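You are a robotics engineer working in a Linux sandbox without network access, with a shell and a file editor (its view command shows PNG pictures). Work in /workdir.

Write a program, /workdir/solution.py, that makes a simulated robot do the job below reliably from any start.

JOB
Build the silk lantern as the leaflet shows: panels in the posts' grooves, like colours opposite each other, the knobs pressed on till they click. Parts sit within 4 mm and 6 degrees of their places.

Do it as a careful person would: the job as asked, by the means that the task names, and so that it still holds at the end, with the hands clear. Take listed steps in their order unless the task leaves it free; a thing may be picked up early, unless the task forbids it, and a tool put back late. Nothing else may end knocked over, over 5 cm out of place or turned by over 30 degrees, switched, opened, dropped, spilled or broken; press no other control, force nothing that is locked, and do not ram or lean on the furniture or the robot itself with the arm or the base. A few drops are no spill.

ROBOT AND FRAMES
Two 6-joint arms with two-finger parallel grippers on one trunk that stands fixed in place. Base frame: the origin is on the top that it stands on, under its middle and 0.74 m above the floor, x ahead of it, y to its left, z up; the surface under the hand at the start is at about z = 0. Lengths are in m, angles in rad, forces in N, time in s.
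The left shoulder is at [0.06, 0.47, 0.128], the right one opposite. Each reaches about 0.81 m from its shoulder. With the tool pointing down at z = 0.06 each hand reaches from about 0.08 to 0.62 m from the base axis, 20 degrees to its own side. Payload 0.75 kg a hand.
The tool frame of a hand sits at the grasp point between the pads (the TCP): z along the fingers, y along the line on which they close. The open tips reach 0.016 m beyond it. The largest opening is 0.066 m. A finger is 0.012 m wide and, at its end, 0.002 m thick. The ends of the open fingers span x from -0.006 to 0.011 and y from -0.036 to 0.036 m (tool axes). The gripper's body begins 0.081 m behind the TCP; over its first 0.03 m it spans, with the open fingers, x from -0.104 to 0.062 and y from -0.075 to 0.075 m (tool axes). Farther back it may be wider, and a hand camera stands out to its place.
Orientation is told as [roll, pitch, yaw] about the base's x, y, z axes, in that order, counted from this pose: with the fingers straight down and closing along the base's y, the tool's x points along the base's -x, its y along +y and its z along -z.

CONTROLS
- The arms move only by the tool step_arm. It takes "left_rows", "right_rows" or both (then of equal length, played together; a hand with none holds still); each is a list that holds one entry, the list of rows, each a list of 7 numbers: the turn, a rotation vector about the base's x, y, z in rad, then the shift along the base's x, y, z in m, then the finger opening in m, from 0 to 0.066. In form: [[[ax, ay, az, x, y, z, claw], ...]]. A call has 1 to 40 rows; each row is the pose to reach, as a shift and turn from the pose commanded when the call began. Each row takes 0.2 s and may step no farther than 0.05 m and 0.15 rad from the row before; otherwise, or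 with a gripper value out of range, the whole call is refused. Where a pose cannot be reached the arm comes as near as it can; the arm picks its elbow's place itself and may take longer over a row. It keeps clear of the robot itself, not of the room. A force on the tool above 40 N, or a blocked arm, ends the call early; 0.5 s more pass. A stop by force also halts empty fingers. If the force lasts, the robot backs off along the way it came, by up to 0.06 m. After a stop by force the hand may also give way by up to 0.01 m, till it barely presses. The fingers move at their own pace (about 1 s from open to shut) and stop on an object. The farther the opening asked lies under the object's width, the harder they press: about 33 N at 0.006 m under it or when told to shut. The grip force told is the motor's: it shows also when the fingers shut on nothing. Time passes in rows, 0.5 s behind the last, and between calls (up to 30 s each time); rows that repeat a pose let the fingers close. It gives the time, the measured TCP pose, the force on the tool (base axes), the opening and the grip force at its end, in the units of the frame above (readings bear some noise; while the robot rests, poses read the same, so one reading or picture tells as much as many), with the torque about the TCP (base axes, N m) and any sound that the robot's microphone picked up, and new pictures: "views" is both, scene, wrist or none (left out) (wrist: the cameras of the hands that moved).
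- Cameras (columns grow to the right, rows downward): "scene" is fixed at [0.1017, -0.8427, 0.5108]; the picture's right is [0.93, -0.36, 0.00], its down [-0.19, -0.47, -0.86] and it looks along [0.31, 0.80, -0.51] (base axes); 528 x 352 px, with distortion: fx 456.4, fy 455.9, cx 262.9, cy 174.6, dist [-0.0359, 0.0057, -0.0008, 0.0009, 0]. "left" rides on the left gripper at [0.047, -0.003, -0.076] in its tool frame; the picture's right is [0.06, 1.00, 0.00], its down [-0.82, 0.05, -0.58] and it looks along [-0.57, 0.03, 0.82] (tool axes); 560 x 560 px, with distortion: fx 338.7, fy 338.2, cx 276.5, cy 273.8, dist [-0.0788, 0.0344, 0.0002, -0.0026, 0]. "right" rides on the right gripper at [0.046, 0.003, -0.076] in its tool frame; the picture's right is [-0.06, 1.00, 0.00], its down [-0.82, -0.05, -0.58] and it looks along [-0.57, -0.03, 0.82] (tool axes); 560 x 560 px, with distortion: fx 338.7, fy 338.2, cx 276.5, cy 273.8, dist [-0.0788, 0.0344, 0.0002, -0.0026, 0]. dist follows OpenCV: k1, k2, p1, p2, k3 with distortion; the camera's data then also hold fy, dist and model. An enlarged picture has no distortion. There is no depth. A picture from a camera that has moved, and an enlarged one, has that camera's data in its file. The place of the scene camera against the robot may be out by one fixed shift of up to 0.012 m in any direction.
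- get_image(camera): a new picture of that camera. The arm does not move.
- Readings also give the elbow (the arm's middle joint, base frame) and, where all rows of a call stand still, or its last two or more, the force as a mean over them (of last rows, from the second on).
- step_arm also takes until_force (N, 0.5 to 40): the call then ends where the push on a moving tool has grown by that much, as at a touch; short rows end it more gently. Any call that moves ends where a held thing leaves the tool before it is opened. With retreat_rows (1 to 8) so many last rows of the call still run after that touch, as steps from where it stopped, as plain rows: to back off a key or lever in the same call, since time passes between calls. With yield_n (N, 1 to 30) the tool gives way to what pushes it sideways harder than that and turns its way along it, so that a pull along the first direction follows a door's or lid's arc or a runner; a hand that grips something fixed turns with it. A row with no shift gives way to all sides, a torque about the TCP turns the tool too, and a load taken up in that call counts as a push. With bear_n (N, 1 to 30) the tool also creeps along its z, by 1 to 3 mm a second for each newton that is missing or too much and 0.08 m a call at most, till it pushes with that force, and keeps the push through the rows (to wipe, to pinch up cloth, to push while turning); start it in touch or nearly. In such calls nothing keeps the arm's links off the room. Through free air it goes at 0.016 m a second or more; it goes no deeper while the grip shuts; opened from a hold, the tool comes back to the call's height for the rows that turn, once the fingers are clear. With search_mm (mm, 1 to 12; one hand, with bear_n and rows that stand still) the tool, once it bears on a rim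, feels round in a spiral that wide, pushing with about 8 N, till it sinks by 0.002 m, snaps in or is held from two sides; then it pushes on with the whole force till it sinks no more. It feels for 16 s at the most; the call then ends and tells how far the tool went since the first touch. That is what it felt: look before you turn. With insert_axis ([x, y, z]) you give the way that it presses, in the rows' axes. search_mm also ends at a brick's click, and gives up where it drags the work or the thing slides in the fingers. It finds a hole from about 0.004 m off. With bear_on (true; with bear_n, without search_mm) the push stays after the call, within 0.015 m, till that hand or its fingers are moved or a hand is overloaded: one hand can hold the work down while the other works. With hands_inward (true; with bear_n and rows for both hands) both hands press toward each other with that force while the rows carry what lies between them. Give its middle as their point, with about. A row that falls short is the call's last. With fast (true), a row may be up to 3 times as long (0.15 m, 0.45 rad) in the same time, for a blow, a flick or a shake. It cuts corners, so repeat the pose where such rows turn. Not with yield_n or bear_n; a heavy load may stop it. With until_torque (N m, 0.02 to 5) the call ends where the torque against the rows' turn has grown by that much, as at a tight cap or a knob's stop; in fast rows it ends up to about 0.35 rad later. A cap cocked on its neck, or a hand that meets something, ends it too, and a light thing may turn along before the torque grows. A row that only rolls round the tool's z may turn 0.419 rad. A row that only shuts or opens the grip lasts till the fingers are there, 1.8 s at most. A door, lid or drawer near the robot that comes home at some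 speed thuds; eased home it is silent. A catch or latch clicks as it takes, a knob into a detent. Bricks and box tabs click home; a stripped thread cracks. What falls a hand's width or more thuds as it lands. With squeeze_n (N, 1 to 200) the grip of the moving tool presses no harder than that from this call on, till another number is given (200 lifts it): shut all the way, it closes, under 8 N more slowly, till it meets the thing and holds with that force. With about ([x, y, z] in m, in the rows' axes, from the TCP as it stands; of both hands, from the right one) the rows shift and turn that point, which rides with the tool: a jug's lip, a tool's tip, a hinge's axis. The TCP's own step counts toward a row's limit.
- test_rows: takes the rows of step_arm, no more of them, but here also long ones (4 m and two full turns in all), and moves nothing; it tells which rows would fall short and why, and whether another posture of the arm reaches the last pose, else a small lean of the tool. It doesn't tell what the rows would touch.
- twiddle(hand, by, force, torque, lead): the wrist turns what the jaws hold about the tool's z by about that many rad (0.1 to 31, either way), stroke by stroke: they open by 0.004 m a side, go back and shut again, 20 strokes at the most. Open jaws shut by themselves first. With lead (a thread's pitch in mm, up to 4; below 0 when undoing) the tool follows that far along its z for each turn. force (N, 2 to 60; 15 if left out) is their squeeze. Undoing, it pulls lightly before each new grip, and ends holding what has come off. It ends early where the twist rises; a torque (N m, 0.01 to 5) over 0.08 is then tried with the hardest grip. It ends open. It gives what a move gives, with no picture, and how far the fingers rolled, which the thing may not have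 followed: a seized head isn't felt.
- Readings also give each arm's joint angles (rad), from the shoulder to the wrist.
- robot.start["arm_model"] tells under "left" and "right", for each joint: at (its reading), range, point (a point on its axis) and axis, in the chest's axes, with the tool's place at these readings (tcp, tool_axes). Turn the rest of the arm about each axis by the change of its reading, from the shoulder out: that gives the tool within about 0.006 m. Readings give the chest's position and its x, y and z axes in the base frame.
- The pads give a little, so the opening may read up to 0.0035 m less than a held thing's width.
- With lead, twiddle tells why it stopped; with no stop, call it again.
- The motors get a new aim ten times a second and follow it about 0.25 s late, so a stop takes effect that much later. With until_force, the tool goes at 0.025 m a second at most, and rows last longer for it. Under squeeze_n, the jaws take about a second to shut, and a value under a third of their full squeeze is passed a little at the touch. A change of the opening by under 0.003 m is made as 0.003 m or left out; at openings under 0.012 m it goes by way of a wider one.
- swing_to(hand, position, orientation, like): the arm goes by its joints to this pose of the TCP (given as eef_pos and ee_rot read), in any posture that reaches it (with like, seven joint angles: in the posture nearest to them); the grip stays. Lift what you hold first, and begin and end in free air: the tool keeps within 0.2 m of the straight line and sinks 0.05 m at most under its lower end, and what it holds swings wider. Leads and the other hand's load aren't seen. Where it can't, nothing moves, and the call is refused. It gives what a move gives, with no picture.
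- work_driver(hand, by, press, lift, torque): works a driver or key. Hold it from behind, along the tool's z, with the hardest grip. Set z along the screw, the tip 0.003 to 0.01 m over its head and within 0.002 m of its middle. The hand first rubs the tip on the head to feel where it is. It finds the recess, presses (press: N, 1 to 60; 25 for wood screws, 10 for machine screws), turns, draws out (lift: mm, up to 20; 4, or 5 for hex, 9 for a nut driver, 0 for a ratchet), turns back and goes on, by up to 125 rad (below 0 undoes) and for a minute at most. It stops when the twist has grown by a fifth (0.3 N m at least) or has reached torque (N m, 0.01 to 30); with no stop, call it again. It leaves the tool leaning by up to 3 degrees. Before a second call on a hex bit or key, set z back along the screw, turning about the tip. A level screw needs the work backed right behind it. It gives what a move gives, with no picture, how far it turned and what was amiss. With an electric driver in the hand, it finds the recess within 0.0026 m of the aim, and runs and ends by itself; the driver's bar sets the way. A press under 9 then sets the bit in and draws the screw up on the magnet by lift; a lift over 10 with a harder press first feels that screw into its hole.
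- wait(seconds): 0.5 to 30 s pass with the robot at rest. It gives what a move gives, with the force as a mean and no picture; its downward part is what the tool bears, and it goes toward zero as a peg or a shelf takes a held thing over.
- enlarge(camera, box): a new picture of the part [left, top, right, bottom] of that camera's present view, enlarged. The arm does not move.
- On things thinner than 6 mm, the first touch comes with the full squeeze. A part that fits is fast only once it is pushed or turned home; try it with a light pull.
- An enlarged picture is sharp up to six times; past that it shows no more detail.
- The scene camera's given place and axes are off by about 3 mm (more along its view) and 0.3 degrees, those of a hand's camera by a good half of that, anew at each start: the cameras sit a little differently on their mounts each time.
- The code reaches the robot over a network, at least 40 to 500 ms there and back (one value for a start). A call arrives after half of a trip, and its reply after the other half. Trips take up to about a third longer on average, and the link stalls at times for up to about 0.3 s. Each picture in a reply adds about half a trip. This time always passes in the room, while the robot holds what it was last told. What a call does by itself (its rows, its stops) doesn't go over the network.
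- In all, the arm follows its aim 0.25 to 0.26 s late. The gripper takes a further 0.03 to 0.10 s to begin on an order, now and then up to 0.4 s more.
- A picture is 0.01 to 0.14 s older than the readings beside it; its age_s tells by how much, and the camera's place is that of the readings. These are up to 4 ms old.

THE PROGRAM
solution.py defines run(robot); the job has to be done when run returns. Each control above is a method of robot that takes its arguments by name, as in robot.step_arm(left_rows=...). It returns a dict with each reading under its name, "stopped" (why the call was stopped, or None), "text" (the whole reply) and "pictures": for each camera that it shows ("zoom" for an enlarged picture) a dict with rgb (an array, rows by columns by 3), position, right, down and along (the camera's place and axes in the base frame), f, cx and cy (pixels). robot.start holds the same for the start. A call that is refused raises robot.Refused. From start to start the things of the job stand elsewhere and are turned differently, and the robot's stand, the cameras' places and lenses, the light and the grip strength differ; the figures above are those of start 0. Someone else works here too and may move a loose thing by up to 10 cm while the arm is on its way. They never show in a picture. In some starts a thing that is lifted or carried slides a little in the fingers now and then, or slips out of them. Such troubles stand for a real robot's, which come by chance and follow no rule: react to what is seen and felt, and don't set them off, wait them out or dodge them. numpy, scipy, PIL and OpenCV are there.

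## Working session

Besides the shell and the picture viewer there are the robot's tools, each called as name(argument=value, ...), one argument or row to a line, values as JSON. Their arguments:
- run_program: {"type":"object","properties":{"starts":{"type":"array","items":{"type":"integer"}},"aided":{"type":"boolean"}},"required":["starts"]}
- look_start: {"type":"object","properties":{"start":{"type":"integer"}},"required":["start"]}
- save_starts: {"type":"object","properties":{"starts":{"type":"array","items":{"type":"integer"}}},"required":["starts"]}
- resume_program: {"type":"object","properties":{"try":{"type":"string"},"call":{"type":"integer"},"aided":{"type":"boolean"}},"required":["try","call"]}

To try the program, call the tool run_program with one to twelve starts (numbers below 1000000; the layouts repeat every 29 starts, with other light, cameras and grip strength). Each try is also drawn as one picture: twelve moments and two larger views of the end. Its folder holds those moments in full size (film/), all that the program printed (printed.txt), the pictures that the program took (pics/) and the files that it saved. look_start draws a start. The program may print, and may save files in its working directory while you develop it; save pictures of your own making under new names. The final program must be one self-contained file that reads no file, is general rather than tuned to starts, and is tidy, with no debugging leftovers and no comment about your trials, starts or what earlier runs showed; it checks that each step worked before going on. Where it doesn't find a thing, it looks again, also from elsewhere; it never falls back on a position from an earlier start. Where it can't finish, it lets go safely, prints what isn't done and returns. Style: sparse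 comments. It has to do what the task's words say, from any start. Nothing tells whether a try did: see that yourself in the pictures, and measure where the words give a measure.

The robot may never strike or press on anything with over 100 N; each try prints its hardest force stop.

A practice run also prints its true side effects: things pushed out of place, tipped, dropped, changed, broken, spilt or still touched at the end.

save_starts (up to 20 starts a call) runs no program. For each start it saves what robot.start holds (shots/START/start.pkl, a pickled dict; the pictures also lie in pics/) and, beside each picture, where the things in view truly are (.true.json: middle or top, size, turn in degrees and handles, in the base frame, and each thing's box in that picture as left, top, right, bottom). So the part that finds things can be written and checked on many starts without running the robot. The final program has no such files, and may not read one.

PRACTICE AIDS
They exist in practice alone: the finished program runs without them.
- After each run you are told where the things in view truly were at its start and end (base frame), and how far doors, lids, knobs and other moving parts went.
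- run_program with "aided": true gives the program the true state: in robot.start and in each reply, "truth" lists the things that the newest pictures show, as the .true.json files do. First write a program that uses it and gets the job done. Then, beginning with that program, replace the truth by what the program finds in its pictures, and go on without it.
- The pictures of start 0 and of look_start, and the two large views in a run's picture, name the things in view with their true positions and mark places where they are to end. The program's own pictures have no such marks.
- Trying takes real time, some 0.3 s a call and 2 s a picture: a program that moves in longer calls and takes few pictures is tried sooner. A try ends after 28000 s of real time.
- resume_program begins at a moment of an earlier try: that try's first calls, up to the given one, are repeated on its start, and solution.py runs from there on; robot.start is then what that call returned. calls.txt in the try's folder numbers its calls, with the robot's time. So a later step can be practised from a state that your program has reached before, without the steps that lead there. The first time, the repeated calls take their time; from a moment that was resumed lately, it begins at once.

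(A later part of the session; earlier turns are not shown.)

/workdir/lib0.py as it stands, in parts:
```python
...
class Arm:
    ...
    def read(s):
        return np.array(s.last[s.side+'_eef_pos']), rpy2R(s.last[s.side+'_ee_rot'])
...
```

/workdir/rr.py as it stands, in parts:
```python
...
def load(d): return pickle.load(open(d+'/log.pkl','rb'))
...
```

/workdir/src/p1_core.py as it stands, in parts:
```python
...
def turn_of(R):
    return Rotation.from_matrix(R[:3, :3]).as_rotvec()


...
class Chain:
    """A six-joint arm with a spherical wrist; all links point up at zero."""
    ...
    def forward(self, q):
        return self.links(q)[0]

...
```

```bash
cd /workdir && cat src/p2_vision.py
```

```text
# ---------------------------------------------------------------- the estimate

class Node:
    """A frame whose pose in its parent is being estimated."""

    def __init__(self, world, name, parent, T, sigma, shape=None):
        self.name, self.parent, self.T, self.shape = name, parent, T, shape
        self.part = world.grow(sigma)
        world.nodes.append(self)

    def local(self):
        return self.T

    def pose(self):
        return self.local() if self.parent is None else self.parent.pose() @ self.local()

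    def own_twists(self):
        return adjoint(self.pose())

    def twists(self, size):
        J = np.zeros((6, size)) if self.parent is None else self.parent.twists(size)
        J[:, self.part] = self.own_twists()
        return J

    def nudge(self, d):
        self.T = self.T @ pose(d[3:], rot_of(d[:3]))

    def within(self, other):
        return self is other or (self.parent is not None and self.parent.within(other))


class ToolNode(Node):
    """The true tool: joint offsets, sag under gravity and loose play on top of the readings."""

    OFFSET = np.array([1.2, 1.2, 1.2, 1.5, 1.5, 1.5]) * DEG
    SAG = np.array([0.8, 0.8, 0.8, 1.0]) * DEG
    PLAY = np.array([0.2, 0.15, 0.2, 0.4, 0.4, 0.4]) * DEG

    def __init__(self, world, name, parent, chain, q):
        super().__init__(world, name, parent, np.zeros(16), np.r_[self.OFFSET, self.SAG, self.PLAY])
        self.chain, self.q = chain, q

    def terms(self, q):
        T, axes, points = self.chain.links(q)
        masses = np.array([(points[1] + points[2]) / 2, (points[2] + points[3]) / 2, points[3] + 0.09 * T[:3, 2]])
        levers = np.cross(axes[1:5], Z)
        moments = np.einsum('jk,jmk->jm', levers, masses[None] - points[1:5, None])
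        loads = (moments * [[0.8, 1.0, 1.2], [0, 2.2, 2.6], [0, 0, 11], [0, 0, 11]]).sum(1)
        sag = np.zeros((6, 4))
        sag[1:5] = np.diag(loads)
        return np.c_[np.eye(6), sag, np.eye(6)]

    def true_joints(self, q):
        return q + self.terms(q) @ self.T

    def local(self):
        return self.chain.forward(self.true_joints(self.q))

    def own_twists(self):
        _, axes, points = self.chain.links(self.true_joints(self.q))
        return adjoint(self.parent.pose()) @ np.r_[axes.T, np.cross(points, axes).T] @ self.terms(self.q)

    def nudge(self, d):
        self.T = self.T + d

    def pose_at(self, q):
        return self.parent.pose() @ self.chain.forward(self.true_joints(q))

    def joints_for(self, T, margin=None):
        """The readings at which the tool truly has this pose."""
        true = self.chain.solve(inv(self.parent.pose()) @ T)
        q = true - self.terms(true) @ self.T
        q = true - self.terms(q) @ self.T
        fits = margin is None or (self.chain.room(q) >= margin and true[2] > self.chain.bend + 0.1)
        return q if fits else None


class World:
    def __init__(self):
        self.nodes, self.P = [], np.zeros((0, 0))

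    def grow(self, sigma):
        n = len(self.P)
        self.P = np.pad(self.P, (0, len(sigma)))
        self.P[n:, n:] = np.diag(np.square(sigma))
        return slice(n, len(self.P))

    def place(self, node, parent, T, sigma):
        """Starts afresh with a node at the pose T in this parent."""
        node.parent, node.T = parent, T
        self.P[node.part] = self.P[:, node.part] = 0
        self.P[node.part, node.part] = np.diag(np.square(sigma))

    def doubt(self, node, sigma):
        self.P[node.part, node.part] += np.diag(np.square(sigma))

    def joints_moved(self, tool, q):
        keep = np.exp(-np.abs(q - tool.q) / 0.02 - norm(q - tool.q) / 0.3)
        play = slice(tool.part.stop - 6, tool.part.stop)
        self.P[play] *= keep[:, None]
        self.P[:, play] *= keep
        self.P[play, play] += np.diag((1 - keep ** 2) * tool.PLAY ** 2)
        tool.T = np.r_[tool.T[:-6], tool.T[-6:] * keep]
        tool.q = q

    def nudge(self, d):
        for node in self.nodes:
            if d[node.part].any():
                node.nudge(d[node.part])

    def snapshot(self):
        return self.P.copy(), [(node, node.parent, node.T, node.shape) for node in self.nodes]

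    def restore(self, saved):
        self.P[:len(saved[0]), :len(saved[0])] = saved[0]
        for node, node.parent, node.T, node.shape in saved[1]:
            pass

    def relative(self, node, to):
        """How the state moves a node as seen from another, in that one's axes."""
        return adjoint(inv(to.pose())) @ (node.twists(len(self.P)) - to.twists(len(self.P)))

    def bodies(self):
        return [node for node in self.nodes if node.shape is not None]


# ---------------------------------------------------------------- pictures

# Lightness, redness and yellowness of log colours, against the table top.
TONE = np.array([[1 / 3, 1 / 3, 1 / 3], [2.5, -2.5, 0], [0, 1.5, -1.5]])
LOOKS = np.array([[0, 0, 0], [-0.8, 0.25, -0.2], [-0.4, 0.3, 1.2], [0.1, -0.25, -0.25], [-0.2, 0.6, 0.8],
                  [-0.2, 1.0, -0.8], [-0.5, -1.8, -0.5], [-1.2, -0.3, -0.4], [0, 0, 0]])


class View:
    def __init__(self, picture, camera):
        self.camera, self.rgb = camera, np.ascontiguousarray(picture['rgb'])
        self.image = self.rgb.astype(np.float32) + 10
        self.f = np.array([picture['f'], picture.get('fy', picture['f'])], float)
        self.c = np.array([picture['cx'], picture['cy']], float)
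        self.k = np.array(picture.get('dist', np.zeros(5)), float)
        self.size = np.array(self.rgb.shape[1::-1])
        self.slopes = {}

    def distort(self, xy):
        x, y, k = xy[..., 0], xy[..., 1], self.k
        r2 = x * x + y * y
        g = 1 + k[0] * r2 + k[1] * r2 * r2
        return np.stack([x * g + 2 * k[2] * x * y + k[3] * (r2 + 2 * x * x),
                         y * g + k[2] * (r2 + 2 * y * y) + 2 * k[3] * x * y], -1)

    def pixels(self, points):
        """From points in the camera's axes."""
        return self.distort(np.clip(points[..., :2] / np.maximum(points[..., 2:], 1e-3), -3, 3)) * self.f + self.c

    def rays(self, pixels):
        xy = seen = (np.asarray(pixels, float) - self.c) / self.f
        for _ in range(5):
            xy = xy + seen - self.distort(xy)
        return np.concatenate([xy, np.ones_like(xy[..., :1])], -1)

    def inside(self, pixels, margin=4):
        return ((pixels >= margin) & (pixels <= self.size - 1 - margin)).all(-1)

    def slope(self, blur):
        if blur not in self.slopes:
            tones = cv2.GaussianBlur(np.log(self.image) @ TONE.T.astype(np.float32), (0, 0), blur)
            self.slopes[blur] = [cv2.Sobel(tones, cv2.CV_32F, *d, scale=blur * 2.5 / 8) for d in ((1, 0), (0, 1))]
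        return self.slopes[blur]


def pick_up(image, pixels):
    pixels = pixels.astype(np.float32)
    return cv2.remap(image, pixels[..., 0], pixels[..., 1], cv2.INTER_LINEAR, borderMode=cv2.BORDER_REPLICATE)


def cast(bodies, camera_pose, rays, shrink=0.0):
    """Depth, body number and material that each ray meets first; the table's number is -1."""
    down = -(rays @ camera_pose[2, :3])
    depth = np.where(down > 1e-3, (camera_pose[2, 3] + 2 * MM) / np.maximum(down, 1e-3), 9.0)
    who, stuff = np.full(len(rays), -1), np.full(len(rays), TABLE)
    along = unit(rays)
    for number, body in enumerate(bodies):
        T, shape = inv(body.pose()) @ camera_pose, body.shape
        middle = (shape.middle - T[:3, 3]) @ T[:3, :3]
        near = np.flatnonzero(middle @ middle - np.maximum(along @ middle, 0) ** 2 < shape.radius ** 2)
        if not len(near):
            continue
        out = shape.planes[..., :3] @ T[:3, 3] + shape.planes[..., 3] + shrink
        rate = (rays[near] @ T[:3, :3].T @ shape.planes[..., :3].reshape(-1, 3).T).reshape(-1, *out.shape) + 1e-12
        t = -out / rate
        enter, leave = np.where(rate < 0, t, -9).max(2), np.where(rate > 0, t, 9).min(2)
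        enter = np.where((enter < leave) & (enter > 0), enter, 9)
        hit = enter.min(1) < depth[near]
        depth[near[hit]], who[near[hit]] = enter.min(1)[hit], number
        stuff[near[hit]] = shape.stuff[enter.argmin(1)[hit]]
    return depth, who, stuff


def segments(shape, T):
    """The shape's edges and outlines for a pose T in the camera, with a group number for each."""
    rows, groups = [shape.edges], [np.arange(len(shape.edges))]
    for points, slack in shape.rounds:
        seen = apply(T, points)
        if seen[:, 2].min() > 0.01:
            hull = points[cv2.convexHull((seen[:, :2] / seen[:, 2:]).astype(np.float32), returnPoints=False)[:, 0]]
            rows.append(np.c_[hull, np.roll(hull, -1, 0), np.tile([0, 0, 0, slack, 0, 1], (len(hull), 1))])
            run = (np.roll(hull, -1, 0) - hull) @ T[:2, :3].T
            groups.append(sum(map(len, groups)) + ((np.arctan2(run[:, 1], run[:, 0]) + np.pi) // 1.6).astype(int))
    return np.concatenate(rows), np.concatenate(groups)


class Marks:
    """Points on the edges of one body that a view should show."""

    def __init__(self, world, view, body, gap=5.0, clear=3.0):
        self.view, self.body = view, body
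        camera = view.camera.pose()
        T = inv(camera) @ body.pose()
        rows, groups = segments(body.shape, T)
        a, b = apply(T, rows[:, :3]), apply(T, rows[:, 3:6])
        length = np.minimum(norm(view.pixels(a) - view.pixels(b)), 2000) / gap
        ends = np.cumsum(length)
        at = np.arange(0.5, ends[-1] if len(ends) else 0)
        e = np.searchsorted(ends, at)
        t = 1 - (ends[e] - at) / length[e]
        za, zb = np.maximum(a[e, 2], 0.01), np.maximum(b[e, 2], 0.01)
        t = t * za / (t * za + (1 - t) * zb)
        rows, groups = rows[e], groups[e]
        points = rows[:, :3] + t[:, None] * (rows[:, 3:6] - rows[:, :3])
        seen = apply(T, points)
        pixels = view.pixels(seen)
        keep = view.inside(pixels, 5) & (seen[:, 2] > 0.02)
        rows, groups, points, seen, pixels = (v[keep] for v in (rows, groups, points, seen, pixels))
        along = unit(view.pixels(seen + 0.1 * MM * unit(rows[:, 3:6] - rows[:, :3]) @ T[:3, :3].T) - pixels)
        normal = along[:, ::-1] * (-1, 1)

        bodies = world.bodies()
        me = bodies.index(body)
        depth = seen[:, 2]
        free = cast(bodies, camera, seen / depth[:, None], 0.25 * MM)[0] > depth - 1.2 * MM
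        sides = np.concatenate([pixels - clear * normal, pixels + clear * normal])
        far, who, stuff = (v.reshape(2, -1) for v in cast(bodies, camera, view.rays(sides)))
        free &= ~((who != me) & (far < depth - 3 * MM)).any(0) & (who == me).any(0)
        free &= (rows[:, 10] == 0) | ((who == me).all(0) & (stuff[0] != stuff[1]))
        expect = LOOKS[stuff[1]] - LOOKS[stuff[0]]
        darker = ((view.pixels(seen + 0.1 * MM * rows[:, 6:9] @ T[:3, :3].T) - pixels) * normal).sum(1)
        hinted = (stuff[0] == stuff[1]) & rows[:, 6:9].any(1)
        expect[hinted] = np.outer(-np.sign(darker[hinted]), X)
        self.points, self.normal, self.groups = points[free], normal[free], groups[free]
        self.expect, self.slack = unit(expect[free]), (rows[:, 9] * view.f[0] / depth)[free]
        self.signed = self.expect.any(1)
        self.share = np.bincount(self.groups)[self.groups] * rows[free, 11] if free.any() else np.zeros(0)

    def __len__(self):
        return len(self.points)

    def project(self):
        """Pixels, and how they move with a twist of the body in the camera's axes."""
        p = apply(inv(self.view.camera.pose()) @ self.body.pose(), self.points)
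        x, y, w = p[:, 0] / p[:, 2], p[:, 1] / p[:, 2], 1 / p[:, 2]
        J = np.array([[-x * y, 1 + x * x, -y, w, 0 * w, -x * w], [-1 - y * y, x * y, x, 0 * w, w, -y * w]])
        return self.view.pixels(p), J.transpose(2, 0, 1) * self.view.f[0]

    def strength(self, step, chosen=slice(None)):
        """step holds the change of tone across each mark, marks first."""
        size = norm(step)
        ahead = (step * self.expect[chosen, None]).sum(-1)
        return np.where(self.signed[chosen, None], np.maximum(ahead, 0.2 * size), size)

    def measure(self, reach):
        """Finds the edges that cross each mark's normal within reach (px)."""
        self.origin = self.project()[0]
        steps = np.arange(-reach - 2, reach + 3)
        line = self.origin[:, None] + steps[:, None] * self.normal[:, None]
        along = self.normal[:, None, ::-1] * (1, -1)
        colours = sum(pick_up(self.view.image, line + o * along) for o in (-2, -0.7, 0.7, 2)) / 4
        level = cv2.GaussianBlur(colours, (9, 1), 2)
        g = self.strength(((colours[:, 2:] - colours[:, :-2]) / level[:, 1:-1]) @ TONE.T)
        before, peak, after = g[:, :-2], g[:, 1:-1], g[:, 2:]
        top = (peak >= before) & (peak > after) & self.view.inside(line[:, 2:-2], 2)
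        self.offsets = steps[2:-2] + np.where(top, 0.5 * (before - after) / np.minimum(before - 2 * peak + after, -1e-6), 0)
        self.weights = top * peak ** 3 / (peak ** 3 + 0.11 ** 3) * (0.6 + 0.4 * np.tanh(2 * peak))

    def match(self, width):
        """Each mark's miss and its weight, at this tolerance (px)."""
        pixels, J = self.project()
        miss = self.offsets - ((pixels - self.origin) * self.normal).sum(1)[:, None]
        w = self.weights * np.exp(-0.5 * miss ** 2 / (width ** 2 + self.slack ** 2)[:, None])
        total = w.sum(1)
        self.quality = w.max(1)
        return (w * miss).sum(1) / (total + 1e-9), total / (total + 0.15), np.einsum('ni,nij->nj', self.normal, J)

    def information(self, width):
        miss, weight, J = self.match(width)
        weight = weight / (0.4 ** 2 + 0.5 * self.share * (0.15 ** 2 + self.slack ** 2))
        return J.T @ (J * weight[:, None]), J.T @ (weight * miss)

    def search(self, cover, rounds=5, count=900):
        """The twist, drawn from the covariance cover, that lays the marks best on the picture's edges."""
        chosen = RNG.permutation(len(self))[:110]
        pixels, J = (v[chosen] for v in self.project())
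        values, vectors = np.linalg.eigh(cover)
        root = vectors * np.sqrt(np.maximum(values, 0))
        J = J @ root
        scale, axes = np.linalg.eigh(np.einsum('nij,nik->jk', J, J) / len(J))
        scale = np.sqrt(np.maximum(scale, 1e-6))
        normal = self.normal[chosen, None]
        z = RNG.normal(size=(3 * count, 6)) * np.where(scale > 1.5, 1.3, 0)
        z[0] = 0
        for blur in np.array([5.0, 3.0, 3.0, 1.6, 1.6])[-rounds:]:
            at = pixels[:, None] + (J @ axes @ z.T).transpose(0, 2, 1)
            gx, gy = (pick_up(s, at) for s in self.view.slope(blur))
            across, lengthwise = gx * normal[..., :1] + gy * normal[..., 1:], gx * normal[..., 1:] - gy * normal[..., :1]
            g = np.maximum(self.strength(across, chosen) - 0.7 * norm(lengthwise), 0)
            score = (g / (g + 0.25)).mean(0) - 0.004 * (z ** 2).sum(1)
            best = z[np.argsort(-score)[:count // 20]]
            z = np.repeat(best, 20, 0)
            z[1:] += RNG.normal(size=(len(z) - 1, 6)) * np.minimum(0.5 * blur / scale, 0.6)
        return root @ axes @ best[0]


def fit(world, views, bodies):
    """Fits the bodies to the views. Gives, for each, the share of its marks that lie on edges and their number."""
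    size = len(world.P)
    moved, eye = np.zeros(size), np.eye(size)

    def settle(marks, widths, P, moved):
        for width in widths:
            H, g = np.zeros((size, size)), np.zeros(size)
            for m in marks:
                A = world.relative(m.body, m.view.camera)
                h, pull = m.information(width)
                H += A.T @ h @ A
                g += A.T @ pull
            d = np.linalg.solve(eye + P @ H, P @ g - moved)
            world.nudge(d)
            moved = moved + d
        P = np.linalg.solve(eye + P @ H, P)
        return (P + P.T) / 2, moved

    P = world.P
    for view, body in itertools.product(views, bodies):
        m = Marks(world, view, body)
        if len(m) < 8:
            continue
        A = world.relative(body, view.camera)
        cover, J = A @ P @ A.T, m.project()[1]
        doubt = np.sqrt(np.einsum('nij,jk,nik->', J, cover, J) / len(m))
        d = np.zeros(size)
        if doubt > 2.5:
            d = P @ A.T @ np.linalg.solve(cover + 1e-14 * np.eye(6), m.search(cover, 5 if doubt > 8 else 4))
            world.nudge(d)
            m = Marks(world, view, body)
        if len(m):
            m.measure(8)
            P, d = settle([m], (2.2, 1.6, 1.2, 1.0), P, d)
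        moved += d
    marks = [m for m in (Marks(world, view, body) for view in views for body in bodies) if len(m)]
    for m in marks:
        m.measure(5)
    if marks:
        world.P, _ = settle(marks, (1.2, 0.9, 0.7, 0.7), world.P, moved)
    found = {}
    for body in bodies:
        mine = [m for m in marks if m.body is body]
        for m in mine:
            m.match(1.0)
        quality = np.concatenate([m.quality for m in mine] + [[]])
        found[body] = (float((quality > 0.25).mean()) if len(quality) else 0.0, len(quality))
    return found
```

```bash
cd /workdir && cat src/p3_arm.py && cat e5.py && cat devlog.py && cat dev.py && cat t1.py && cat rr.py truth.py
```

```text
# ---------------------------------------------------------------- the arms

WIDE = 0.066


def read_pose(reply, side):
    return pose(reply[side + '_eef_pos'], Rotation.from_euler('xyz', reply[side + '_ee_rot']).as_matrix() @ TOOL_DOWN)


def picture_pose(picture):
    U, _, V = np.linalg.svd(np.array([picture['right'], picture['down'], picture['along']], float).T)
    return pose(picture['position'], U @ V)


class Arm:
    """Moves one arm by joint angles, leading each joint by as much as its friction holds it back."""

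    STICK = np.array([4, 10, 9, 5, 5, 4]) * 1e-3

    def __init__(self, robot, world, side):
        self.robot, self.world, self.side = robot, world, side
        self.chain = Chain(robot.start, side)
        self.command = read_pose(robot.start, side)
        self.q = self.chain.solve(self.command)
        self.tool = ToolNode(world, side, None, self.chain, self.q)
        mount = inv(self.command) @ picture_pose(robot.start['pictures'][side])
        self.camera = Node(world, side + ' camera', self.tool, mount, spread(0.2, 1.8))
        self.fingers = [Node(world, 'finger', self.tool, pose(), spread(0.01, 0.01), finger_shape(s)) for s in (-1, 1)]
        self.lead = np.array([-self.STICK, self.STICK])
        self.claw, self.held = WIDE, None
        self.note(robot.start)

    def note(self, reply):
        self.reply = reply
        self.q = self.chain.solve(read_pose(reply, self.side))
        self.world.joints_moved(self.tool, self.q)
        self.opening = reply[self.side + '_opening']
        for sign, finger in zip((-1, 1), self.fingers):
            finger.T = pose(Y * sign * self.opening / 2)

    def send(self, commands, claws, **options):
        """Plays commanded joint angles, a row each. False if the call was stopped."""
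        for first in range(0, len(commands), 40):
            poses = [self.chain.forward(q) for q in commands[first:first + 40]]
            back = self.command[:3, :3].T
            rows = [np.r_[turn_of(T[:3, :3] @ back), T[:3, 3] - self.command[:3, 3], claw].tolist()
                    for T, claw in zip(poses, claws[first:])]
            self.note(self.robot.step_arm(**{self.side + '_rows': [rows]}, **options))
            self.command = poses[-1]
            if self.reply['stopped'] or 'out of reach' in self.reply['text']:
                self.command = read_pose(self.reply, self.side)
                self.lead = np.array([-self.STICK, self.STICK])
                return False
        return True

    def follow(self, path, step=0.03, claw=None, learn=True, rest=0, **options):
        """Goes through the joint angles of path in rows of at most step (m), easing in at the end."""
        if claw is not None:
            self.claw = claw
        points = [self.q]
        for q in path:
            A, B = self.chain.forward(points[-1]), self.chain.forward(q)
            count = max(norm(B[:3, 3] - A[:3, 3]) / step, np.abs(q - points[-1]).sum() / min(0.1, 8 * step), 1)
            points += list(np.linspace(points[-1], q, int(np.ceil(count)) + 1)[1:])
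        if step > 0.012 and np.abs(points[-1] - points[-2]).max() > 0.02:
            points[-1:] = [points[-1] + (points[-2] - points[-1]) * k for k in (0.45, 0.15, 0)]
        way, commands = np.zeros(6), []
        for before, q in zip(points, points[1:]):
            way = np.clip(way + (q - before) / 0.8e-3, -1, 1)
            commands.append(q + self.lead.mean(0) + way * (self.lead[1] - self.lead[0]) / 2)
        commands = self.spaced(commands) + commands[-1:] * rest
        arrived = self.send(commands, [self.claw] * len(commands), **options)
        if arrived and learn:
            miss = np.clip(points[-1] - self.q, -0.02, 0.02) * np.abs(way)
            self.lead += miss * np.where(np.array([way < 0, way > 0]), 0.7, 0.3)
            half = np.clip((self.lead[1] - self.lead[0]) / 2, 0.5 * self.STICK, 2.5 * self.STICK)
            self.lead = self.lead.mean(0) + np.array([-half, half])
        return arrived

    def spaced(self, commands):
        """Adds rows wherever one would step too far."""
        out, last = [], self.chain.solve(self.command)
        for q in commands:
            A, B = self.chain.forward(last), self.chain.forward(q)
            count = max(norm(B[:3, 3] - A[:3, 3]) / 0.044, norm(turn_of(inv(A) @ B)) / 0.135, 1)
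            out += list(np.linspace(last, q, int(np.ceil(count)) + 1)[1:])
            last = q
        return out

    def look(self):
        return self.view_of(self.robot.get_image(camera=self.side)['pictures'][self.side])

    def view_of(self, picture):
        return View(picture, self.camera)
def run(robot):
    robot=Log(robot); w=World(); a=Arm(robot,w,'right'); rng=np.random.default_rng(int(robot.start['right_eef_pos'][0]*1e4)); rec=[]
    base=[t for t in robot.start['truth'] if 'base' in t['name']][0]['centre']
    def go(q,tag,**kw):
        q0=a.q.copy(); lead=a.lead.copy(); ok=a.follow([q],**kw); rec.append((tag,len(robot.log)-1,q0,q,a.q.copy(),a.chain.solve(a.command),lead,ok))
    n=0
    while n<11:
        R=rot_z(rng.uniform(-1.5,2.6))@rot_y(rng.uniform(-0.4,0.3))@rot_x(rng.normal()*0.12)@TOOL_DOWN
        d=R@[-np.sin(0.25),0,np.cos(0.25)]; p=np.array(base)-d*rng.uniform(0.26,0.38)-R@[0.046,0,-0.076]+rng.normal(size=3)*0.02
        T=pose(p,R); q=a.chain.solve(T,0.1)
        if q is None or p[2]<0.215 or p[0]>0.46: continue
        if min(a.chain.forward(a.q+(q-a.q)*t)[2,3] for t in np.linspace(0,1,9))<0.21: continue
        n+=1; go(q,'far')
        for k in range(3): go(q,'fix%d'%k)
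        a.look()
        for j in range(2):
            T2=pose(p+rng.normal(size=3)*0.0025,rot_of(rng.normal(size=3)*0.01)@R); q=a.chain.solve(T2); go(q,'near')
            for k in range(2): go(q,'nfix%d'%k)
            a.look()
        go(a.chain.solve(shifted(a.chain.forward(a.q),-0.005*Z)),'down',step=0.002); a.look()
    robot.save(); _pk.dump(rec,open('rec.pkl','wb'))
import pickle as _pk, traceback as _tb
class Log:
    def __init__(s,robot): s.r=robot; s.log=[('start',{},robot.start)]; s.start=robot.start; s.Refused=robot.Refused
    def __getattr__(s,n):
        f=getattr(s.r,n)
        def g(**kw):
            r=f(**kw); s.log.append((n,kw,r)); return r
        return g
    def save(s): _pk.dump(s.log,open('log.pkl','wb'))
import sys,glob,pickle
for _f in sorted(glob.glob('/workdir/src/p*.py')): exec(compile(open(_f).read(),_f,'exec'))
from rr import *; from mont import mont
from truth import things,start as start_of
def show(world,view,bodies,sc=1,crop=None):
    im=cv2.resize(view.rgb,None,fx=sc,fy=sc,interpolation=cv2.INTER_CUBIC)
    for b in bodies:
        m=Marks(world,view,b)
        if not len(m): continue
        m.measure(4); m.match(1.0)
        for u,q in zip(m.project()[0],m.quality): cv2.circle(im,tuple(int(round(((v+.5)*sc-.5)*16)) for v in u),14,(0,255,0) if q>.25 else (255,0,0),-1,cv2.LINE_AA,4)
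    return im if crop is None else im[crop[1]*sc:crop[3]*sc,crop[0]*sc:crop[2]*sc]
np.set_printoptions(suppress=True,linewidth=200)
exec(open('dev.py').read())
import time
def rd(r,side): return pose(r[side+'_eef_pos'],Rotation.from_euler('xyz',r[side+'_ee_rot']).as_matrix()@TOOL_DOWN)
def camT(p):
    U,_,V=np.linalg.svd(np.array([p['right'],p['down'],p['along']]).T); return pose(p['position'],U@V)
def setup(L,s,side='right'):
    w=World(); r=L[0][2]; ch=Chain(r,side)
    stand=Node(w,'stand',None,pose(),spread(0.1,0.5)); tool=ToolNode(w,'tool',stand,ch,ch.solve(rd(r,side)))
    cam=Node(w,'cam',tool,inv(rd(r,side))@camT(r['pictures'][side]),spread(0.2,1.5))
    fing=[Node(w,'f',tool,pose((0,sg*.033,0)),spread(0.01,(0.01,0.2,0.01)),finger_shape(sg)) for sg in (-1,1)]
    B={}
    for k,t in enumerate(things(s)):
        n=t['name'].split()[-1]; sh={'base':base_shape,'candle':candle_shape,'post':post_shape,'frame':frame_shape,'knob':knob_shape,'panel':lambda:panel_shape(PINK if 'pink' in t['name'] else TEAL)}.get(n)
        if sh: B[n+str(k)]=Node(w,n+str(k),None,pose((*t['centre'][:2],t['foot_top_z'][0]),rot_z(t['yaw']*DEG)),spread((.01,.01,.4),(.4,.4,.05)) if n not in('post','panel') else spread((1.5 if n=='panel' else .3,.3,.4),(2 if n=='panel' else .4,2 if n=='panel' else .4,.1)),sh())
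    ps=[b for n,b in B.items() if 'post' in n]; Node(w,'holder',None,pose((*np.mean([b.T[:2,3] for b in ps],0),0),ps[0].T[:3,:3]),spread(.01,.01),plain_shape((-50,-50,0),(50,50,28),PINE))
    ps=[b for n,b in B.items() if 'panel' in n]; Node(w,'rack',None,pose((*np.mean([b.T[:2,3] for b in ps],0),0),ps[0].T[:3,:3]),spread(.01,.01),plain_shape((-58,-90,0),(58,90,28),PINE))
    return w,ch,tool,cam,fing,B
if __name__=='__main__':
  L=load('runs/004_start0'); w,ch,tool,cam,fing,B=setup(L,0); ims=[]; print(ch.bend,ch.upper,ch.fore,ch.hand)
  for i,k,p,r in pics(L):
    if k=='right' or (k=='zoom' and i>6):
        w.joints_moved(tool,ch.solve(rd(r if 'right_eef_pos' in r else r0,'right'))); r0=r if 'right_eef_pos' in r else r0
        v=View(p,cam); t=time.time(); before=cam.pose()
        f=fit(w,[v],list(B.values())+fing)
        d=inv(before)@cam.pose()
        print(i,k,'%.1fs'%(time.time()-t),'corr',(turn_of(d)/DEG).round(2),(d[:3,3]/MM).round(1),' '.join('%s:%.2f/%d'%(b.name,*x) for b,x in f.items() if x[1]>8))
        if i in(0,7,13,16,18,23,26,29,34): ims.append(show(w,v,list(B.values())+fing))
  print((tool.T/DEG).round(2)); mont(ims,'v/a.png',3)
import glob,pickle,os
def last(n=1): return sorted(glob.glob('/workdir/runs/*'))[-n]
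def load(d): return pickle.load(open(d+'/log.pkl','rb'))
def pics(log): return [(i,k,p,r) for i,(n,kw,r) in enumerate(log) for k,p in r.get('pictures',{}).items()]
import json,pickle
def things(s):
    t=json.load(open(f'/workdir/shots/{s}/pics/000_scene.true.json'))['things']
    for c in ['right','left']:
        for x in json.load(open(f'/workdir/shots/{s}/pics/000_{c}.true.json'))['things']:
            if not any(y['centre']==x['centre'] for y in t): t.append(x)
    return t
def start(s): return pickle.load(open(f'/workdir/shots/{s}/start.pkl','rb'))
```

View /workdir/start0/pics/000_scene.png

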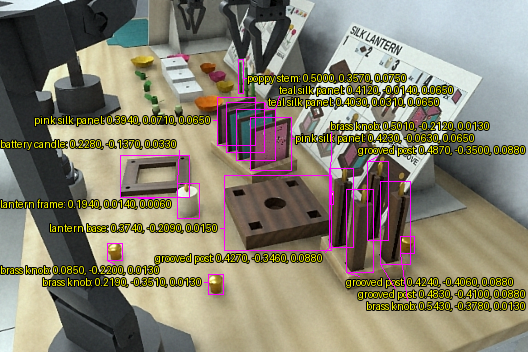

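```bash
cd /workdir && cat > a1.py <<'E'
exec(open('dev.py').read())
import collections
D=collections.defaultdict(list)
for s in (1,3,12,24):
    rec=pickle.load(open(f'runs/007_start{s}/rec.pkl','rb')); ch=Chain(start_of(s),'right')
    for tag,i,q0,qt,qr,qc,lead,ok in rec:
        A,B=ch.forward(qt),ch.forward(qr)
        D[tag].append(np.r_[(B[:3,3]-A[:3,3])*1e3,(qr-qt)*1e3,(qc-qr)*1e3,ok])
for k,v in D.items():
    v=np.array(v); print(k,len(v),'ok',v[:,-1].mean(),'pos rms',np.sqrt((v[:,:3]**2).mean(0)).round(2),'max',np.abs(v[:,:3]).max(0).round(1),'q rms',np.sqrt((v[:,3:9]**2).mean(0)).round(1),'mean',v[:,3:9].mean(0).round(1))
rec=pickle.load(open(f'runs/007_start3/rec.pkl','rb'))
for tag,i,q0,qt,qr,qc,lead,ok in rec[11:44]:
    print('%6s'%tag,'want',((qt-q0)*1e3).round(1),'got',((qr-q0)*1e3).round(1),'cmd-reached',((qc-qr)*1e3).round(1))
E
python a1.py
```

```text
far 44 ok 1.0 pos rms [1.36 1.06 1.97] max [3.  2.1 5.3] q rms [ 9.3 10.4 11.7 15.9 12.7  8.4] mean [ 0.2 -1.1  0.1  0.8  1.3 -0.2]
fix0 44 ok 1.0 pos rms [1.19 0.79 1.16] max [3.7 2.5 3.2] q rms [5.9 7.2 8.6 9.2 6.9 5.3] mean [ 0.6  1.1 -0.  -0.2  1.   0.5]
fix1 44 ok 1.0 pos rms [0.78 0.82 1.24] max [1.7 2.1 3.4] q rms [2.6 3.8 4.5 3.6 4.2 3.6] mean [-0.4  1.1  0.3 -0.  -0.1  0.1]
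fix2 44 ok 1.0 pos rms [0.51 0.71 1.04] max [1.5 1.6 3.9] q rms [2.  3.2 3.4 3.  4.  2.9] mean [ 0.3  0.4 -0.6 -0.3  1.  -0.1]
near 88 ok 1.0 pos rms [0.81 0.89 1.07] max [2.9 2.4 4. ] q rms [2.7 3.2 4.7 4.1 4.7 4. ] mean [-0.4  0.1  0.   0.1 -0.4 -0.3]
nfix0 88 ok 1.0 pos rms [0.76 0.61 0.89] max [3.  1.8 3.1] q rms [2.5 2.6 3.5 3.7 3.6 3.6] mean [-0.3  0.  -0.1  0.2  0.1 -0.2]
nfix1 88 ok 1.0 pos rms [0.77 0.66 0.96] max [2.5 2.3 3.7] q rms [2.5 2.1 3.4 3.6 4.  3.7] mean [ 0.2  0.5  0.1 -0.4 -0.2 -0.2]
down 44 ok 1.0 pos rms [0.49 0.46 0.95] max [1.2 1.  2.4] q rms [1.1 2.3 4.2 1.9 4.1 2.8] mean [ 0.1  0.1 -0.5  0.3  0.2  0.6]
   far want [ -30.2 -215.1  126.1  -62.3  -68.1  682.7] got [ -20.6 -218.7  127.7  -80.1  -70.6  694.6] cmd-reached [-11.2  -8.4  -4.   10.1   0.4  -5.6]
  fix0 want [ -9.6   3.6  -1.7  17.8   2.5 -11.9] got [-11.2   7.4  -5.2  16.8   6.8  -9.4] cmd-reached [ -6.7   4.8 -11.4   7.2   2.4  -6.3]
  fix1 want [ 1.7 -3.8  3.6  1.  -4.3 -2.5] got [ 4.8 -0.7 -0.3  2.   0.6  0.2] cmd-reached [ -1.6 -13.7   1.4   5.8  -6.5  -8.3]
  fix2 want [-3.2 -3.1  3.9 -1.  -4.9 -2.7] got [-1.  -5.7  5.5 -5.8 -8.8 -2.7] cmd-reached [-10.2 -10.1  -1.4   5.9  -1.2  -7.5]
  near want [ -6.9  -4.1  -0.5  28.5   9.8 -15. ] got [-12.8  -3.4  -0.3  32.2  10.  -21.6] cmd-reached [ -3.8 -11.6 -10.1   4.8   3.2  -0.9]
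 nfix0 want [ 5.8 -0.7 -0.2 -3.7 -0.1  6.6] got [ 3.4 -0.3 -1.1 -2.3  1.7  6.6] cmd-reached [  2.8 -10.6  -7.    0.2  -1.9   0.8]
 nfix1 want [ 2.4 -0.4  0.9 -1.4 -1.8 -0.1] got [ 6.8 -1.   4.4 -8.2 -7.1  5.1] cmd-reached [-2.3 -7.  -4.5  7.5  2.6 -6.6]
  near want [-16.1  -3.1  13.5 -13.  -27.7  -0.4] got [-13.4  -2.2   6.4 -13.5 -19.5   1.9] cmd-reached [ -8.9 -12.4   3.7   4.8  -7.8  -4.7]
 nfix0 want [-2.8 -0.9  7.1  0.5 -8.2 -2.3] got [ 0.3 -1.1  5.7 -0.9 -5.3  0.7] cmd-reached [-11.1 -11.9   3.1   9.9  -8.2  -7.2]
 nfix1 want [-3.1  0.2  1.5  1.3 -2.9 -3. ] got [ -2.4  -0.3  14.6   1.  -17.2  -1.9] cmd-reached [-10.9  -1.1 -10.5  10.5   7.   -7.4]
  down want [  0.   -0.1  16.8  -0.5 -16.6   1.3] got [ -0.4   0.4  14.3  -0.3 -14.6   0.8] cmd-reached [-6.4 -5.3 -3.3  5.8  0.1 -0.3]
   far want [  46.6  100.6 -152.    41.1  251.4 -882.4] got [  38.1   97.6 -151.9   59.7  253.7 -886.2] cmd-reached [  5.6   8.3 -14.3  -8.2   4.2  -3.1]
  fix0 want [  8.5   3.   -0.2 -18.6  -2.2   3.8] got [  6.4   3.6   1.5 -13.   -1.3  -1.4] cmd-reached [  5.1   6.8 -12.1  -9.7  -0.9   5.9]
  fix1 want [ 2.1 -0.6 -1.7 -5.6 -0.9  5.2] got [ 2.3  0.4 -3.9 -7.2 -2.2  3.3] cmd-reached [  4.2  -9.8 -12.3  -6.5   0.6   6.3]
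  fix2 want [-0.2 -0.9  2.3  1.6  1.3  1.9] got [ 1.  -4.2  7.3  1.4 -0.3  5.7] cmd-reached [-4.5 -8.5 -8.7 -0.1  6.7  1.9]
  near want [ -7.8  14.7  -9.  -10.9   2.1  -3.3] got [-17.3  11.   -5.4  -3.8   2.1  -8.2] cmd-reached [  1.7  11.5 -18.9 -13.9   6.3   1.6]
 nfix0 want [ 9.5  3.8 -3.6 -7.1  0.   4.9] got [ 8.2  5.  -5.6 -4.4  0.5  1.6] cmd-reached [  8.3   9.1 -15.9 -14.5   3.1   7.7]
 nfix1 want [ 1.2 -1.3  1.9 -2.7 -0.5  3.2] got [  8.6  -0.4   1.1 -10.7  -0.6   9.5] cmd-reached [ 0.6 -9.7 -5.9 -5.8  1.7  0.4]
  near want [ -9.1 -11.3  13.6  22.7  -6.5 -11.3] got [-7.6 -9.7  9.6 21.9 -5.1 -7.3] cmd-reached [ -4.5 -11.   -2.1  -0.   -0.7  -5.2]
 nfix0 want [-1.5 -1.6  4.1  0.8 -1.4 -4. ] got [-0.9 -2.2  6.1  0.1 -4.  -0.7] cmd-reached [-4.8 -9.9 -5.3  0.2  2.2 -7.3]
 nfix1 want [-0.7  0.6 -2.   0.6  2.6 -3.3] got [ -3.3  -1.    0.8   4.3  -0.6 -12.6] cmd-reached [ -1.4   8.3 -18.4  -4.4   9.8   3.1]
  down want [  0.   -0.6  17.3  -0.1 -16.7   0.4] got [ -0.5  -0.5  11.7   0.3 -12.1  -0.2] cmd-reached [ 0.4 -6.8  0.  -5.8 -2.2  3.6]
   far want [-141.2  346.2 -374.2   57.9  206.2 -180.3] got [-143.3  346.5 -371.    59.1  206.7 -181.2] cmd-reached [ -0.8   9.5 -19.1  -3.    7.    0.9]
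  fix0 want [ 2.2 -0.3 -3.2 -1.2 -0.5  1. ] got [ 0.2 -0.3 -7.6 -1.1 -1.4  0.1] cmd-reached [  5.4  -3.6 -13.6  -9.1   1.8   5.4]
  fix1 want [ 2.   0.   4.5 -0.1  1.   0.9] got [ 2.4 -1.5  6.9 -1.1  4.   2.4] cmd-reached [ 4.5  1.5 -3.6 -5.5  4.3  3.6]
  fix2 want [-0.4  1.5 -2.4  1.  -3.  -1.5] got [-1.6  8.1 -9.6  7.2  2.8 -3.1] cmd-reached [ 1.7  3.1 -8.5 -8.8 -7.2  1.7]
  near want [ -9.    2.4  -5.7 -16.1   3.2 -18.9] got [-14.1   0.2  -0.8 -11.9   2.3 -19.7] cmd-reached [  4.5   7.2 -15.6 -15.5   4.4   1.7]
 nfix0 want [ 5.1  2.2 -4.9 -4.1  0.9  0.8] got [  7.9   3.5  -6.5 -10.2   3.4   3.3] cmd-reached [  3.8   5.3 -12.5  -8.2   1.6   2.8]
 nfix1 want [-2.8 -1.2  1.6  6.1 -2.5 -2.5] got [-0.3 -0.7  1.7  4.  -9.  -2.2] cmd-reached [ -1.3 -12.   -1.9  -3.3   0.5  -0.3]
  near want [  4.4 -26.7  22.8   5.9   4.7  13.2] got [  3.5 -20.1  21.6   5.5   3.2   5.9] cmd-reached [  5.3 -18.5  -0.6  -3.5   5.8  11.3]
 nfix0 want [ 0.9 -6.7  1.2  0.4  1.5  7.3] got [ 0.2 -1.3  1.6  0.7  3.  11.4] cmd-reached [  5.7 -21.8  -1.4  -5.4   3.8   5. ]
 nfix1 want [ 0.6 -5.3 -0.4 -0.3 -1.5 -4.1] got [ 0.4 -2.9 -2.5 -0.1  1.1 -4.6] cmd-reached [  5.1 -22.7  -7.8  -7.8  -4.    1.3]
  down want [  0.   -1.1  18.2  -0.  -17.2  -0.4] got [  0.8  -1.2  13.    1.7 -15.5   1.5] cmd-reached [  2.  -21.8   4.3  -8.6  -4.9   0.4]
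```

```bash
cd /workdir && cat > a1.py <<'E'
exec(open('dev.py').read())
import collections
D=collections.defaultdict(list)
for s in (1,3,12,24):
    rec=pickle.load(open(f'runs/007_start{s}/rec.pkl','rb')); ch=Chain(start_of(s),'right'); L=load(f'runs/007_start{s}')
    for tag,i,q0,qt,qr,qc,lead,ok in rec:
        A,B,C=ch.forward(qt),ch.forward(qr),ch.forward(qc)
        qq=np.array(L[i][2]['right_joint angles'])[[0,1,3,4,5,6]]
        D[tag].append(np.r_[(B[:3,3]-C[:3,3])*1e3,turn_of(B[:3,:3]@C[:3,:3].T)*1e3,turn_of(B[:3,:3]@A[:3,:3].T)*1e3,(qq-qr)*1e3,(qc-qr)*1e3,np.sign(qt-q0)])
    del L
for k,v in D.items():
    v=np.array(v); print(k,'pos-cmd',np.sqrt((v[:,:3]**2).mean(0)).round(2),'rot-cmd',np.sqrt((v[:,3:6]**2).mean(0)).round(1),'rot-target',np.sqrt((v[:,6:9]**2).mean(0)).round(1),'qread-qik',v[:,9:15].std(0).round(1))
v=np.array(D['far'])
for j in range(6):
    e=v[:,15+j]*v[:,21+j]; print(j,'trail',e.mean().round(1),e.std().round(1),np.sort(e).round(0)[::3])
print(np.corrcoef(v[:,15:21].T).round(2))
E
python a1.py
```

```text
far pos-cmd [1.34 1.62 3.09] rot-cmd [11.8 15.9  5.5] rot-target [11.5 15.4  5.7] qread-qik [0.7 0.9 1.1 1.1 1.2 0.9]
fix0 pos-cmd [1.71 1.59 4.07] rot-cmd [15.7 18.4  4.2] rot-target [6.7 8.7 3.5] qread-qik [0.9 0.9 1.2 1.  1.1 1. ]
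fix1 pos-cmd [1.82 1.67 4.69] rot-cmd [14.3 19.2  4.8] rot-target [3.7 4.2 3.1] qread-qik [0.9 0.8 1.3 1.3 1.2 0.8]
fix2 pos-cmd [1.79 1.62 4.97] rot-cmd [14.2 19.2  4.1] rot-target [3.8 3.7 3. ] qread-qik [0.8 0.8 0.9 0.8 0.9 1. ]
near pos-cmd [1.71 1.79 4.58] rot-cmd [13.9 17.5  5. ] rot-target [4.2 4.5 3.4] qread-qik [0.8 0.9 1.1 1.  1.1 0.9]
nfix0 pos-cmd [1.62 1.72 4.52] rot-cmd [13.7 18.   4.4] rot-target [3.2 3.6 3.3] qread-qik [0.8 0.9 1.  1.  1.1 1. ]
nfix1 pos-cmd [1.59 1.62 4.82] rot-cmd [13.5 17.6  4.2] rot-target [3.7 3.5 3.1] qread-qik [0.9 0.9 1.1 1.  1.  1.1]
down pos-cmd [1.52 1.63 4.91] rot-cmd [15.4 19.   3.8] rot-target [2.6 2.8 2.3] qread-qik [0.9 0.8 1.2 1.1 1.1 1. ]
0 trail 2.4 7.1 [-10.  -6.  -4.  -4.  -3.  -2.  -0.   1.   3.   6.   6.   9.  10.  12.  13.]
1 trail 6.7 11.8 [-22.  -8.  -4.  -2.  -0.   0.   5.   6.   8.   9.  11.  14.  17.  23.  30.]
2 trail 4.9 10.4 [-34.  -7.  -4.   1.   2.   3.   4.   5.   6.   7.   8.  11.  14.  19.  20.]
3 trail 0.3 11.6 [-15. -14. -12. -11.  -9.  -8.  -6.  -4.   1.   4.   7.  11.  14.  18.  22.]
4 trail -0.5 13.0 [-36. -21. -16.  -9.  -3.  -1.  -0.   0.   1.   3.   5.   6.  10.  12.  27.]
5 trail 1.6 6.9 [-12.  -6.  -5.  -4.  -2.  -0.   0.   1.   2.   3.   6.   7.   7.   9.  11.]
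[[ 1.    0.08  0.08 -0.87 -0.08  0.5 ]
 [ 0.08  1.   -0.83  0.01  0.71 -0.05]
 [ 0.08 -0.83  1.   -0.14 -0.85  0.19]
 [-0.87  0.01 -0.14  1.    0.21 -0.32]
 [-0.08  0.71 -0.85  0.21  1.   -0.1 ]
 [ 0.5  -0.05  0.19 -0.32 -0.1   1.  ]]
```

```bash
cd /workdir && cat > a1.py <<'E'
exec(open('dev.py').read())
A=[];Q=[];W=[]
for s in (1,3,12,24):
    rec=pickle.load(open(f'runs/007_start{s}/rec.pkl','rb')); ch=Chain(start_of(s),'right')
    for k in range(0,len(rec),11):
        R=rec[k:k+11]; e=np.array([r[5]-r[4] for r in R])*1e3
        rv=np.array([turn_of(ch.forward(r[4])[:3,:3]@ch.forward(r[5])[:3,:3].T) for r in R])*1e3
        dp=np.array([ch.forward(r[4])[:3,3]-ch.forward(r[5])[:3,3] for r in R])*1e3
        if s in (3,12): print(s,'q',R[0][4].round(2),'dq',(R[0][4]-R[0][2]).round(1),'e',e.mean(0).round(0),'rot',rv.mean(0).round(0),rv.std(0).round(0),'pos',dp.mean(0).round(1))
        A.append(e.mean(0)); Q.append(np.r_[R[0][4],1]); W.append(R[0][4]-R[0][2])
A=np.array(A);Q=np.array(Q);W=np.array(W)
for name,F in (('q',Q),('q+sign',np.c_[Q,np.tanh(W*20)])):
    c=np.linalg.lstsq(F,A,rcond=None)[0]; print(name,'std',A.std(0).round(1),'res',(A-F@c).std(0).round(1)); 
print(c.round(1))
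E
python a1.py
```

```text
3 q [ 0.68  0.03  1.6  -0.04  1.31 -0.01] dq [ 0.4  0.2  0.2 -0.  -0.6 -0.3] e [ 1. -1. -9. -5.  1.  4.] rot [-3.  9.  2.] [6. 8. 4.] pos [-1.3 -0.6 -3.5]
3 q [ 0.65 -0.17  1.71 -0.1   1.26  0.65] dq [-0.  -0.2  0.1 -0.1 -0.1  0.7] e [-6. -8. -4.  7. -1. -5.] rot [-11.   7.   1.] [3. 5. 4.] pos [-0.5  1.1 -4.4]
3 q [ 0.67 -0.08  1.6  -0.02  1.46 -0.25] dq [ 0.   0.1 -0.2  0.1  0.3 -0.9] e [  1.  -1. -10.  -6.   3.   1.] rot [-1. 11.  1.] [7. 4. 4.] pos [-1.5 -0.  -3.8]
3 q [ 0.52  0.27  1.25  0.03  1.64 -0.44] dq [-0.1  0.3 -0.4  0.1  0.2 -0.2] e [ 3. -7. -7. -7.  1.  3.] rot [-0. 15.  0.] [6. 9. 2.] pos [-0.3 -0.2 -5. ]
3 q [ 0.61 -0.22  1.8  -0.1   1.16 -1.7 ] dq [ 0.1 -0.5  0.5 -0.1 -0.5 -1.3] e [  9. -12.  13. -22. -24.  21.] rot [-3. 28.  7.] [4. 7. 4.] pos [-0.8 -0.2 -2. ]
3 q [ 0.37  0.1   1.16  0.09  1.72 -1.11] dq [-0.2  0.3 -0.6  0.2  0.6  0.6] e [  7. -15.   7. -16. -12.   4.] rot [ 6. 23.  3.] [3. 9. 4.] pos [ 1.3  0.7 -4. ]
3 q [ 0.59  0.46  0.71 -0.13  1.98 -1.17] dq [ 0.2  0.4 -0.5 -0.2  0.2 -0. ] e [  5. -24.  22. -16. -20.   4.] rot [ 1. 28.  2.] [7. 7. 3.] pos [ 1.   1.8 -5.5]
3 q [ 0.67  0.2   1.35 -0.05  1.49  0.55] dq [ 0.1 -0.2  0.6  0.1 -0.4  1.7] e [ -4.  -6. -10.   7.   5.  -1.] rot [-12.   4.   2.] [7. 7. 4.] pos [-0.5  0.  -5.6]
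3 q [ 0.53  0.1   1.36 -0.01  1.7  -1.7 ] dq [-0.1 -0.1  0.   0.   0.2 -2.3] e [  8. -22.  17. -15. -24.   9.] rot [-3. 33.  2.] [5. 6. 3.] pos [ 0.6  0.5 -3.6]
3 q [ 0.77  0.54  0.73 -0.2   1.88 -1.77] dq [ 0.2  0.5 -0.7 -0.2  0.2 -0.1] e [  5. -41.  42. -13. -37.   6.] rot [-15.  36.  -3.] [10.  9.  3.] pos [ 1.3  1.8 -8.4]
3 q [ 0.4   0.12  1.4   0.12  1.49 -0.92] dq [-0.4 -0.4  0.6  0.3 -0.4  0.9] e [  8. -10.  -4. -13.  -6.  10.] rot [ 3. 22.  4.] [5. 9. 3.] pos [-0.2 -1.  -5.4]
12 q [ 1.04 -0.34  1.74  0.06  1.57 -0.19] dq [ 0.9 -0.1 -0.   0.1 -0.1 -0.3] e [ 7. -2. -2. -5.  0.  5.] rot [-1.  6. -1.] [9. 4. 3.] pos [ 0.9 -0.3 -1.2]
12 q [0.95 0.01 1.47 0.24 1.77 0.45] dq [-0.1  0.3 -0.3  0.2  0.2  0.6] e [-2. -7.  2.  6. -1. -3.] rot [-10.  -1.  -2.] [8. 7. 4.] pos [ 1.   0.4 -2.2]
12 q [ 1.23  0.03  1.54 -0.1   1.65 -0.53] dq [ 0.3  0.   0.  -0.4 -0.1 -1. ] e [  6.  -4.  -4. -10.  -1.   7.] rot [-6. 13.  0.] [10.  4.  4.] pos [ 0.1 -0.8 -2.9]
12 q [ 1.85 -0.23  1.73 -0.32  1.67  1.87] dq [ 0.6 -0.3  0.2 -0.2  0.   2.4] e [-10. -12.   4.  14. -14.  -3.] rot [-16. -18.   2.] [7. 4. 3.] pos [-0.1 -0.  -1.3]
12 q [ 1.71  0.11  1.4  -0.35  1.73  2.24] dq [-0.1  0.3 -0.4 -0.1  0.1  0.4] e [ -5. -27.  15.  10. -22.   2.] rot [-32. -14.  -1.] [6. 3. 7.] pos [-0.5  1.8 -4.9]
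12 q [ 1.12  0.23  1.11  0.06  2.   -0.17] dq [-0.6  0.1 -0.3  0.4  0.3 -2.4] e [ 2. -5. -2. -4.  2. -1.] rot [-4.  6. -2.] [7. 4. 4.] pos [ 0.4  0.7 -2.6]
12 q [ 1.11 -0.    1.36 -0.08  1.87 -0.36] dq [-0.  -0.3  0.3 -0.1 -0.2 -0.2] e [ 6. -7.  1. -7. -3.  8.] rot [-5. 11.  3.] [9. 6. 2.] pos [ 0.9  0.3 -2. ]
12 q [1.1  0.28 0.97 0.15 1.96 0.99] dq [-0.   0.3 -0.4  0.2  0.1  1.3] e [ -5. -15.   5.  13.  -4.   0.] rot [-18.  -5.   2.] [9. 7. 4.] pos [ 1.3  1.7 -4.9]
12 q [ 0.78 -0.36  1.98  0.27  1.42 -0.69] dq [-0.3 -0.6  1.   0.1 -0.5 -1.7] e [ 11.  -2.  -1. -10.  -7.   8.] rot [ 2. 12. -2.] [6. 7. 4.] pos [ 0.2 -1.2 -0.3]
12 q [ 1.15 -0.79  2.21 -0.01  1.31 -0.18] dq [ 0.4 -0.5  0.2 -0.3 -0.1  0.5] e [ 13.   5.  -0. -10.  -3.  15.] rot [3. 3. 2.] [7. 5. 3.] pos [ 0.2 -1.4  0.6]
12 q [1.07 0.21 1.37 0.11 1.81 0.4 ] dq [-0.1  1.  -0.9  0.1  0.5  0.6] e [-1. -8. -3.  3.  1.  1.] rot [-10.   3.   1.] [7. 6. 4.] pos [ 0.5  0.1 -3.9]
q std [ 6.5 10.1 10.8 11.4 10.4  6. ] res [2.9 6.9 7.8 3.9 8.7 3.9]
q+sign std [ 6.5 10.1 10.8 11.4 10.4  6. ] res [2.7 6.  7.2 3.7 7.9 3.5]
[[  3.1  -3.1   3.7  -2.8   0.6   9.3]
 [ -7.6   9.  -41.1   6.5  25.2  -8.6]
 [ -2.4  31.8 -52.6   4.9  33.  -12.7]
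 [  4.2   7.8 -11.9   8.8  20.6  -0.7]
 [  5.2  16.2 -15.3   4.7  13.5 -11.5]
 [ -5.1   1.   -1.7   9.5   1.7  -4.9]
 [ -5.7 -81.2 102.9 -14.8 -79.4  32.6]
 [ -0.2   4.1  -3.6  -0.1   4.8  -0.6]
 [  0.5   3.4  -3.7  -1.2   2.8   0. ]
 [ -0.4   4.4  -3.9  -0.2   3.    0.8]
 [ -0.3   2.4  -2.5  -0.4   2.6  -0.1]
 [ -2.1  -0.3   0.5   0.8  -0.4  -1.7]
 [ -0.3   1.3  -2.    1.    1.9   0.3]]
```

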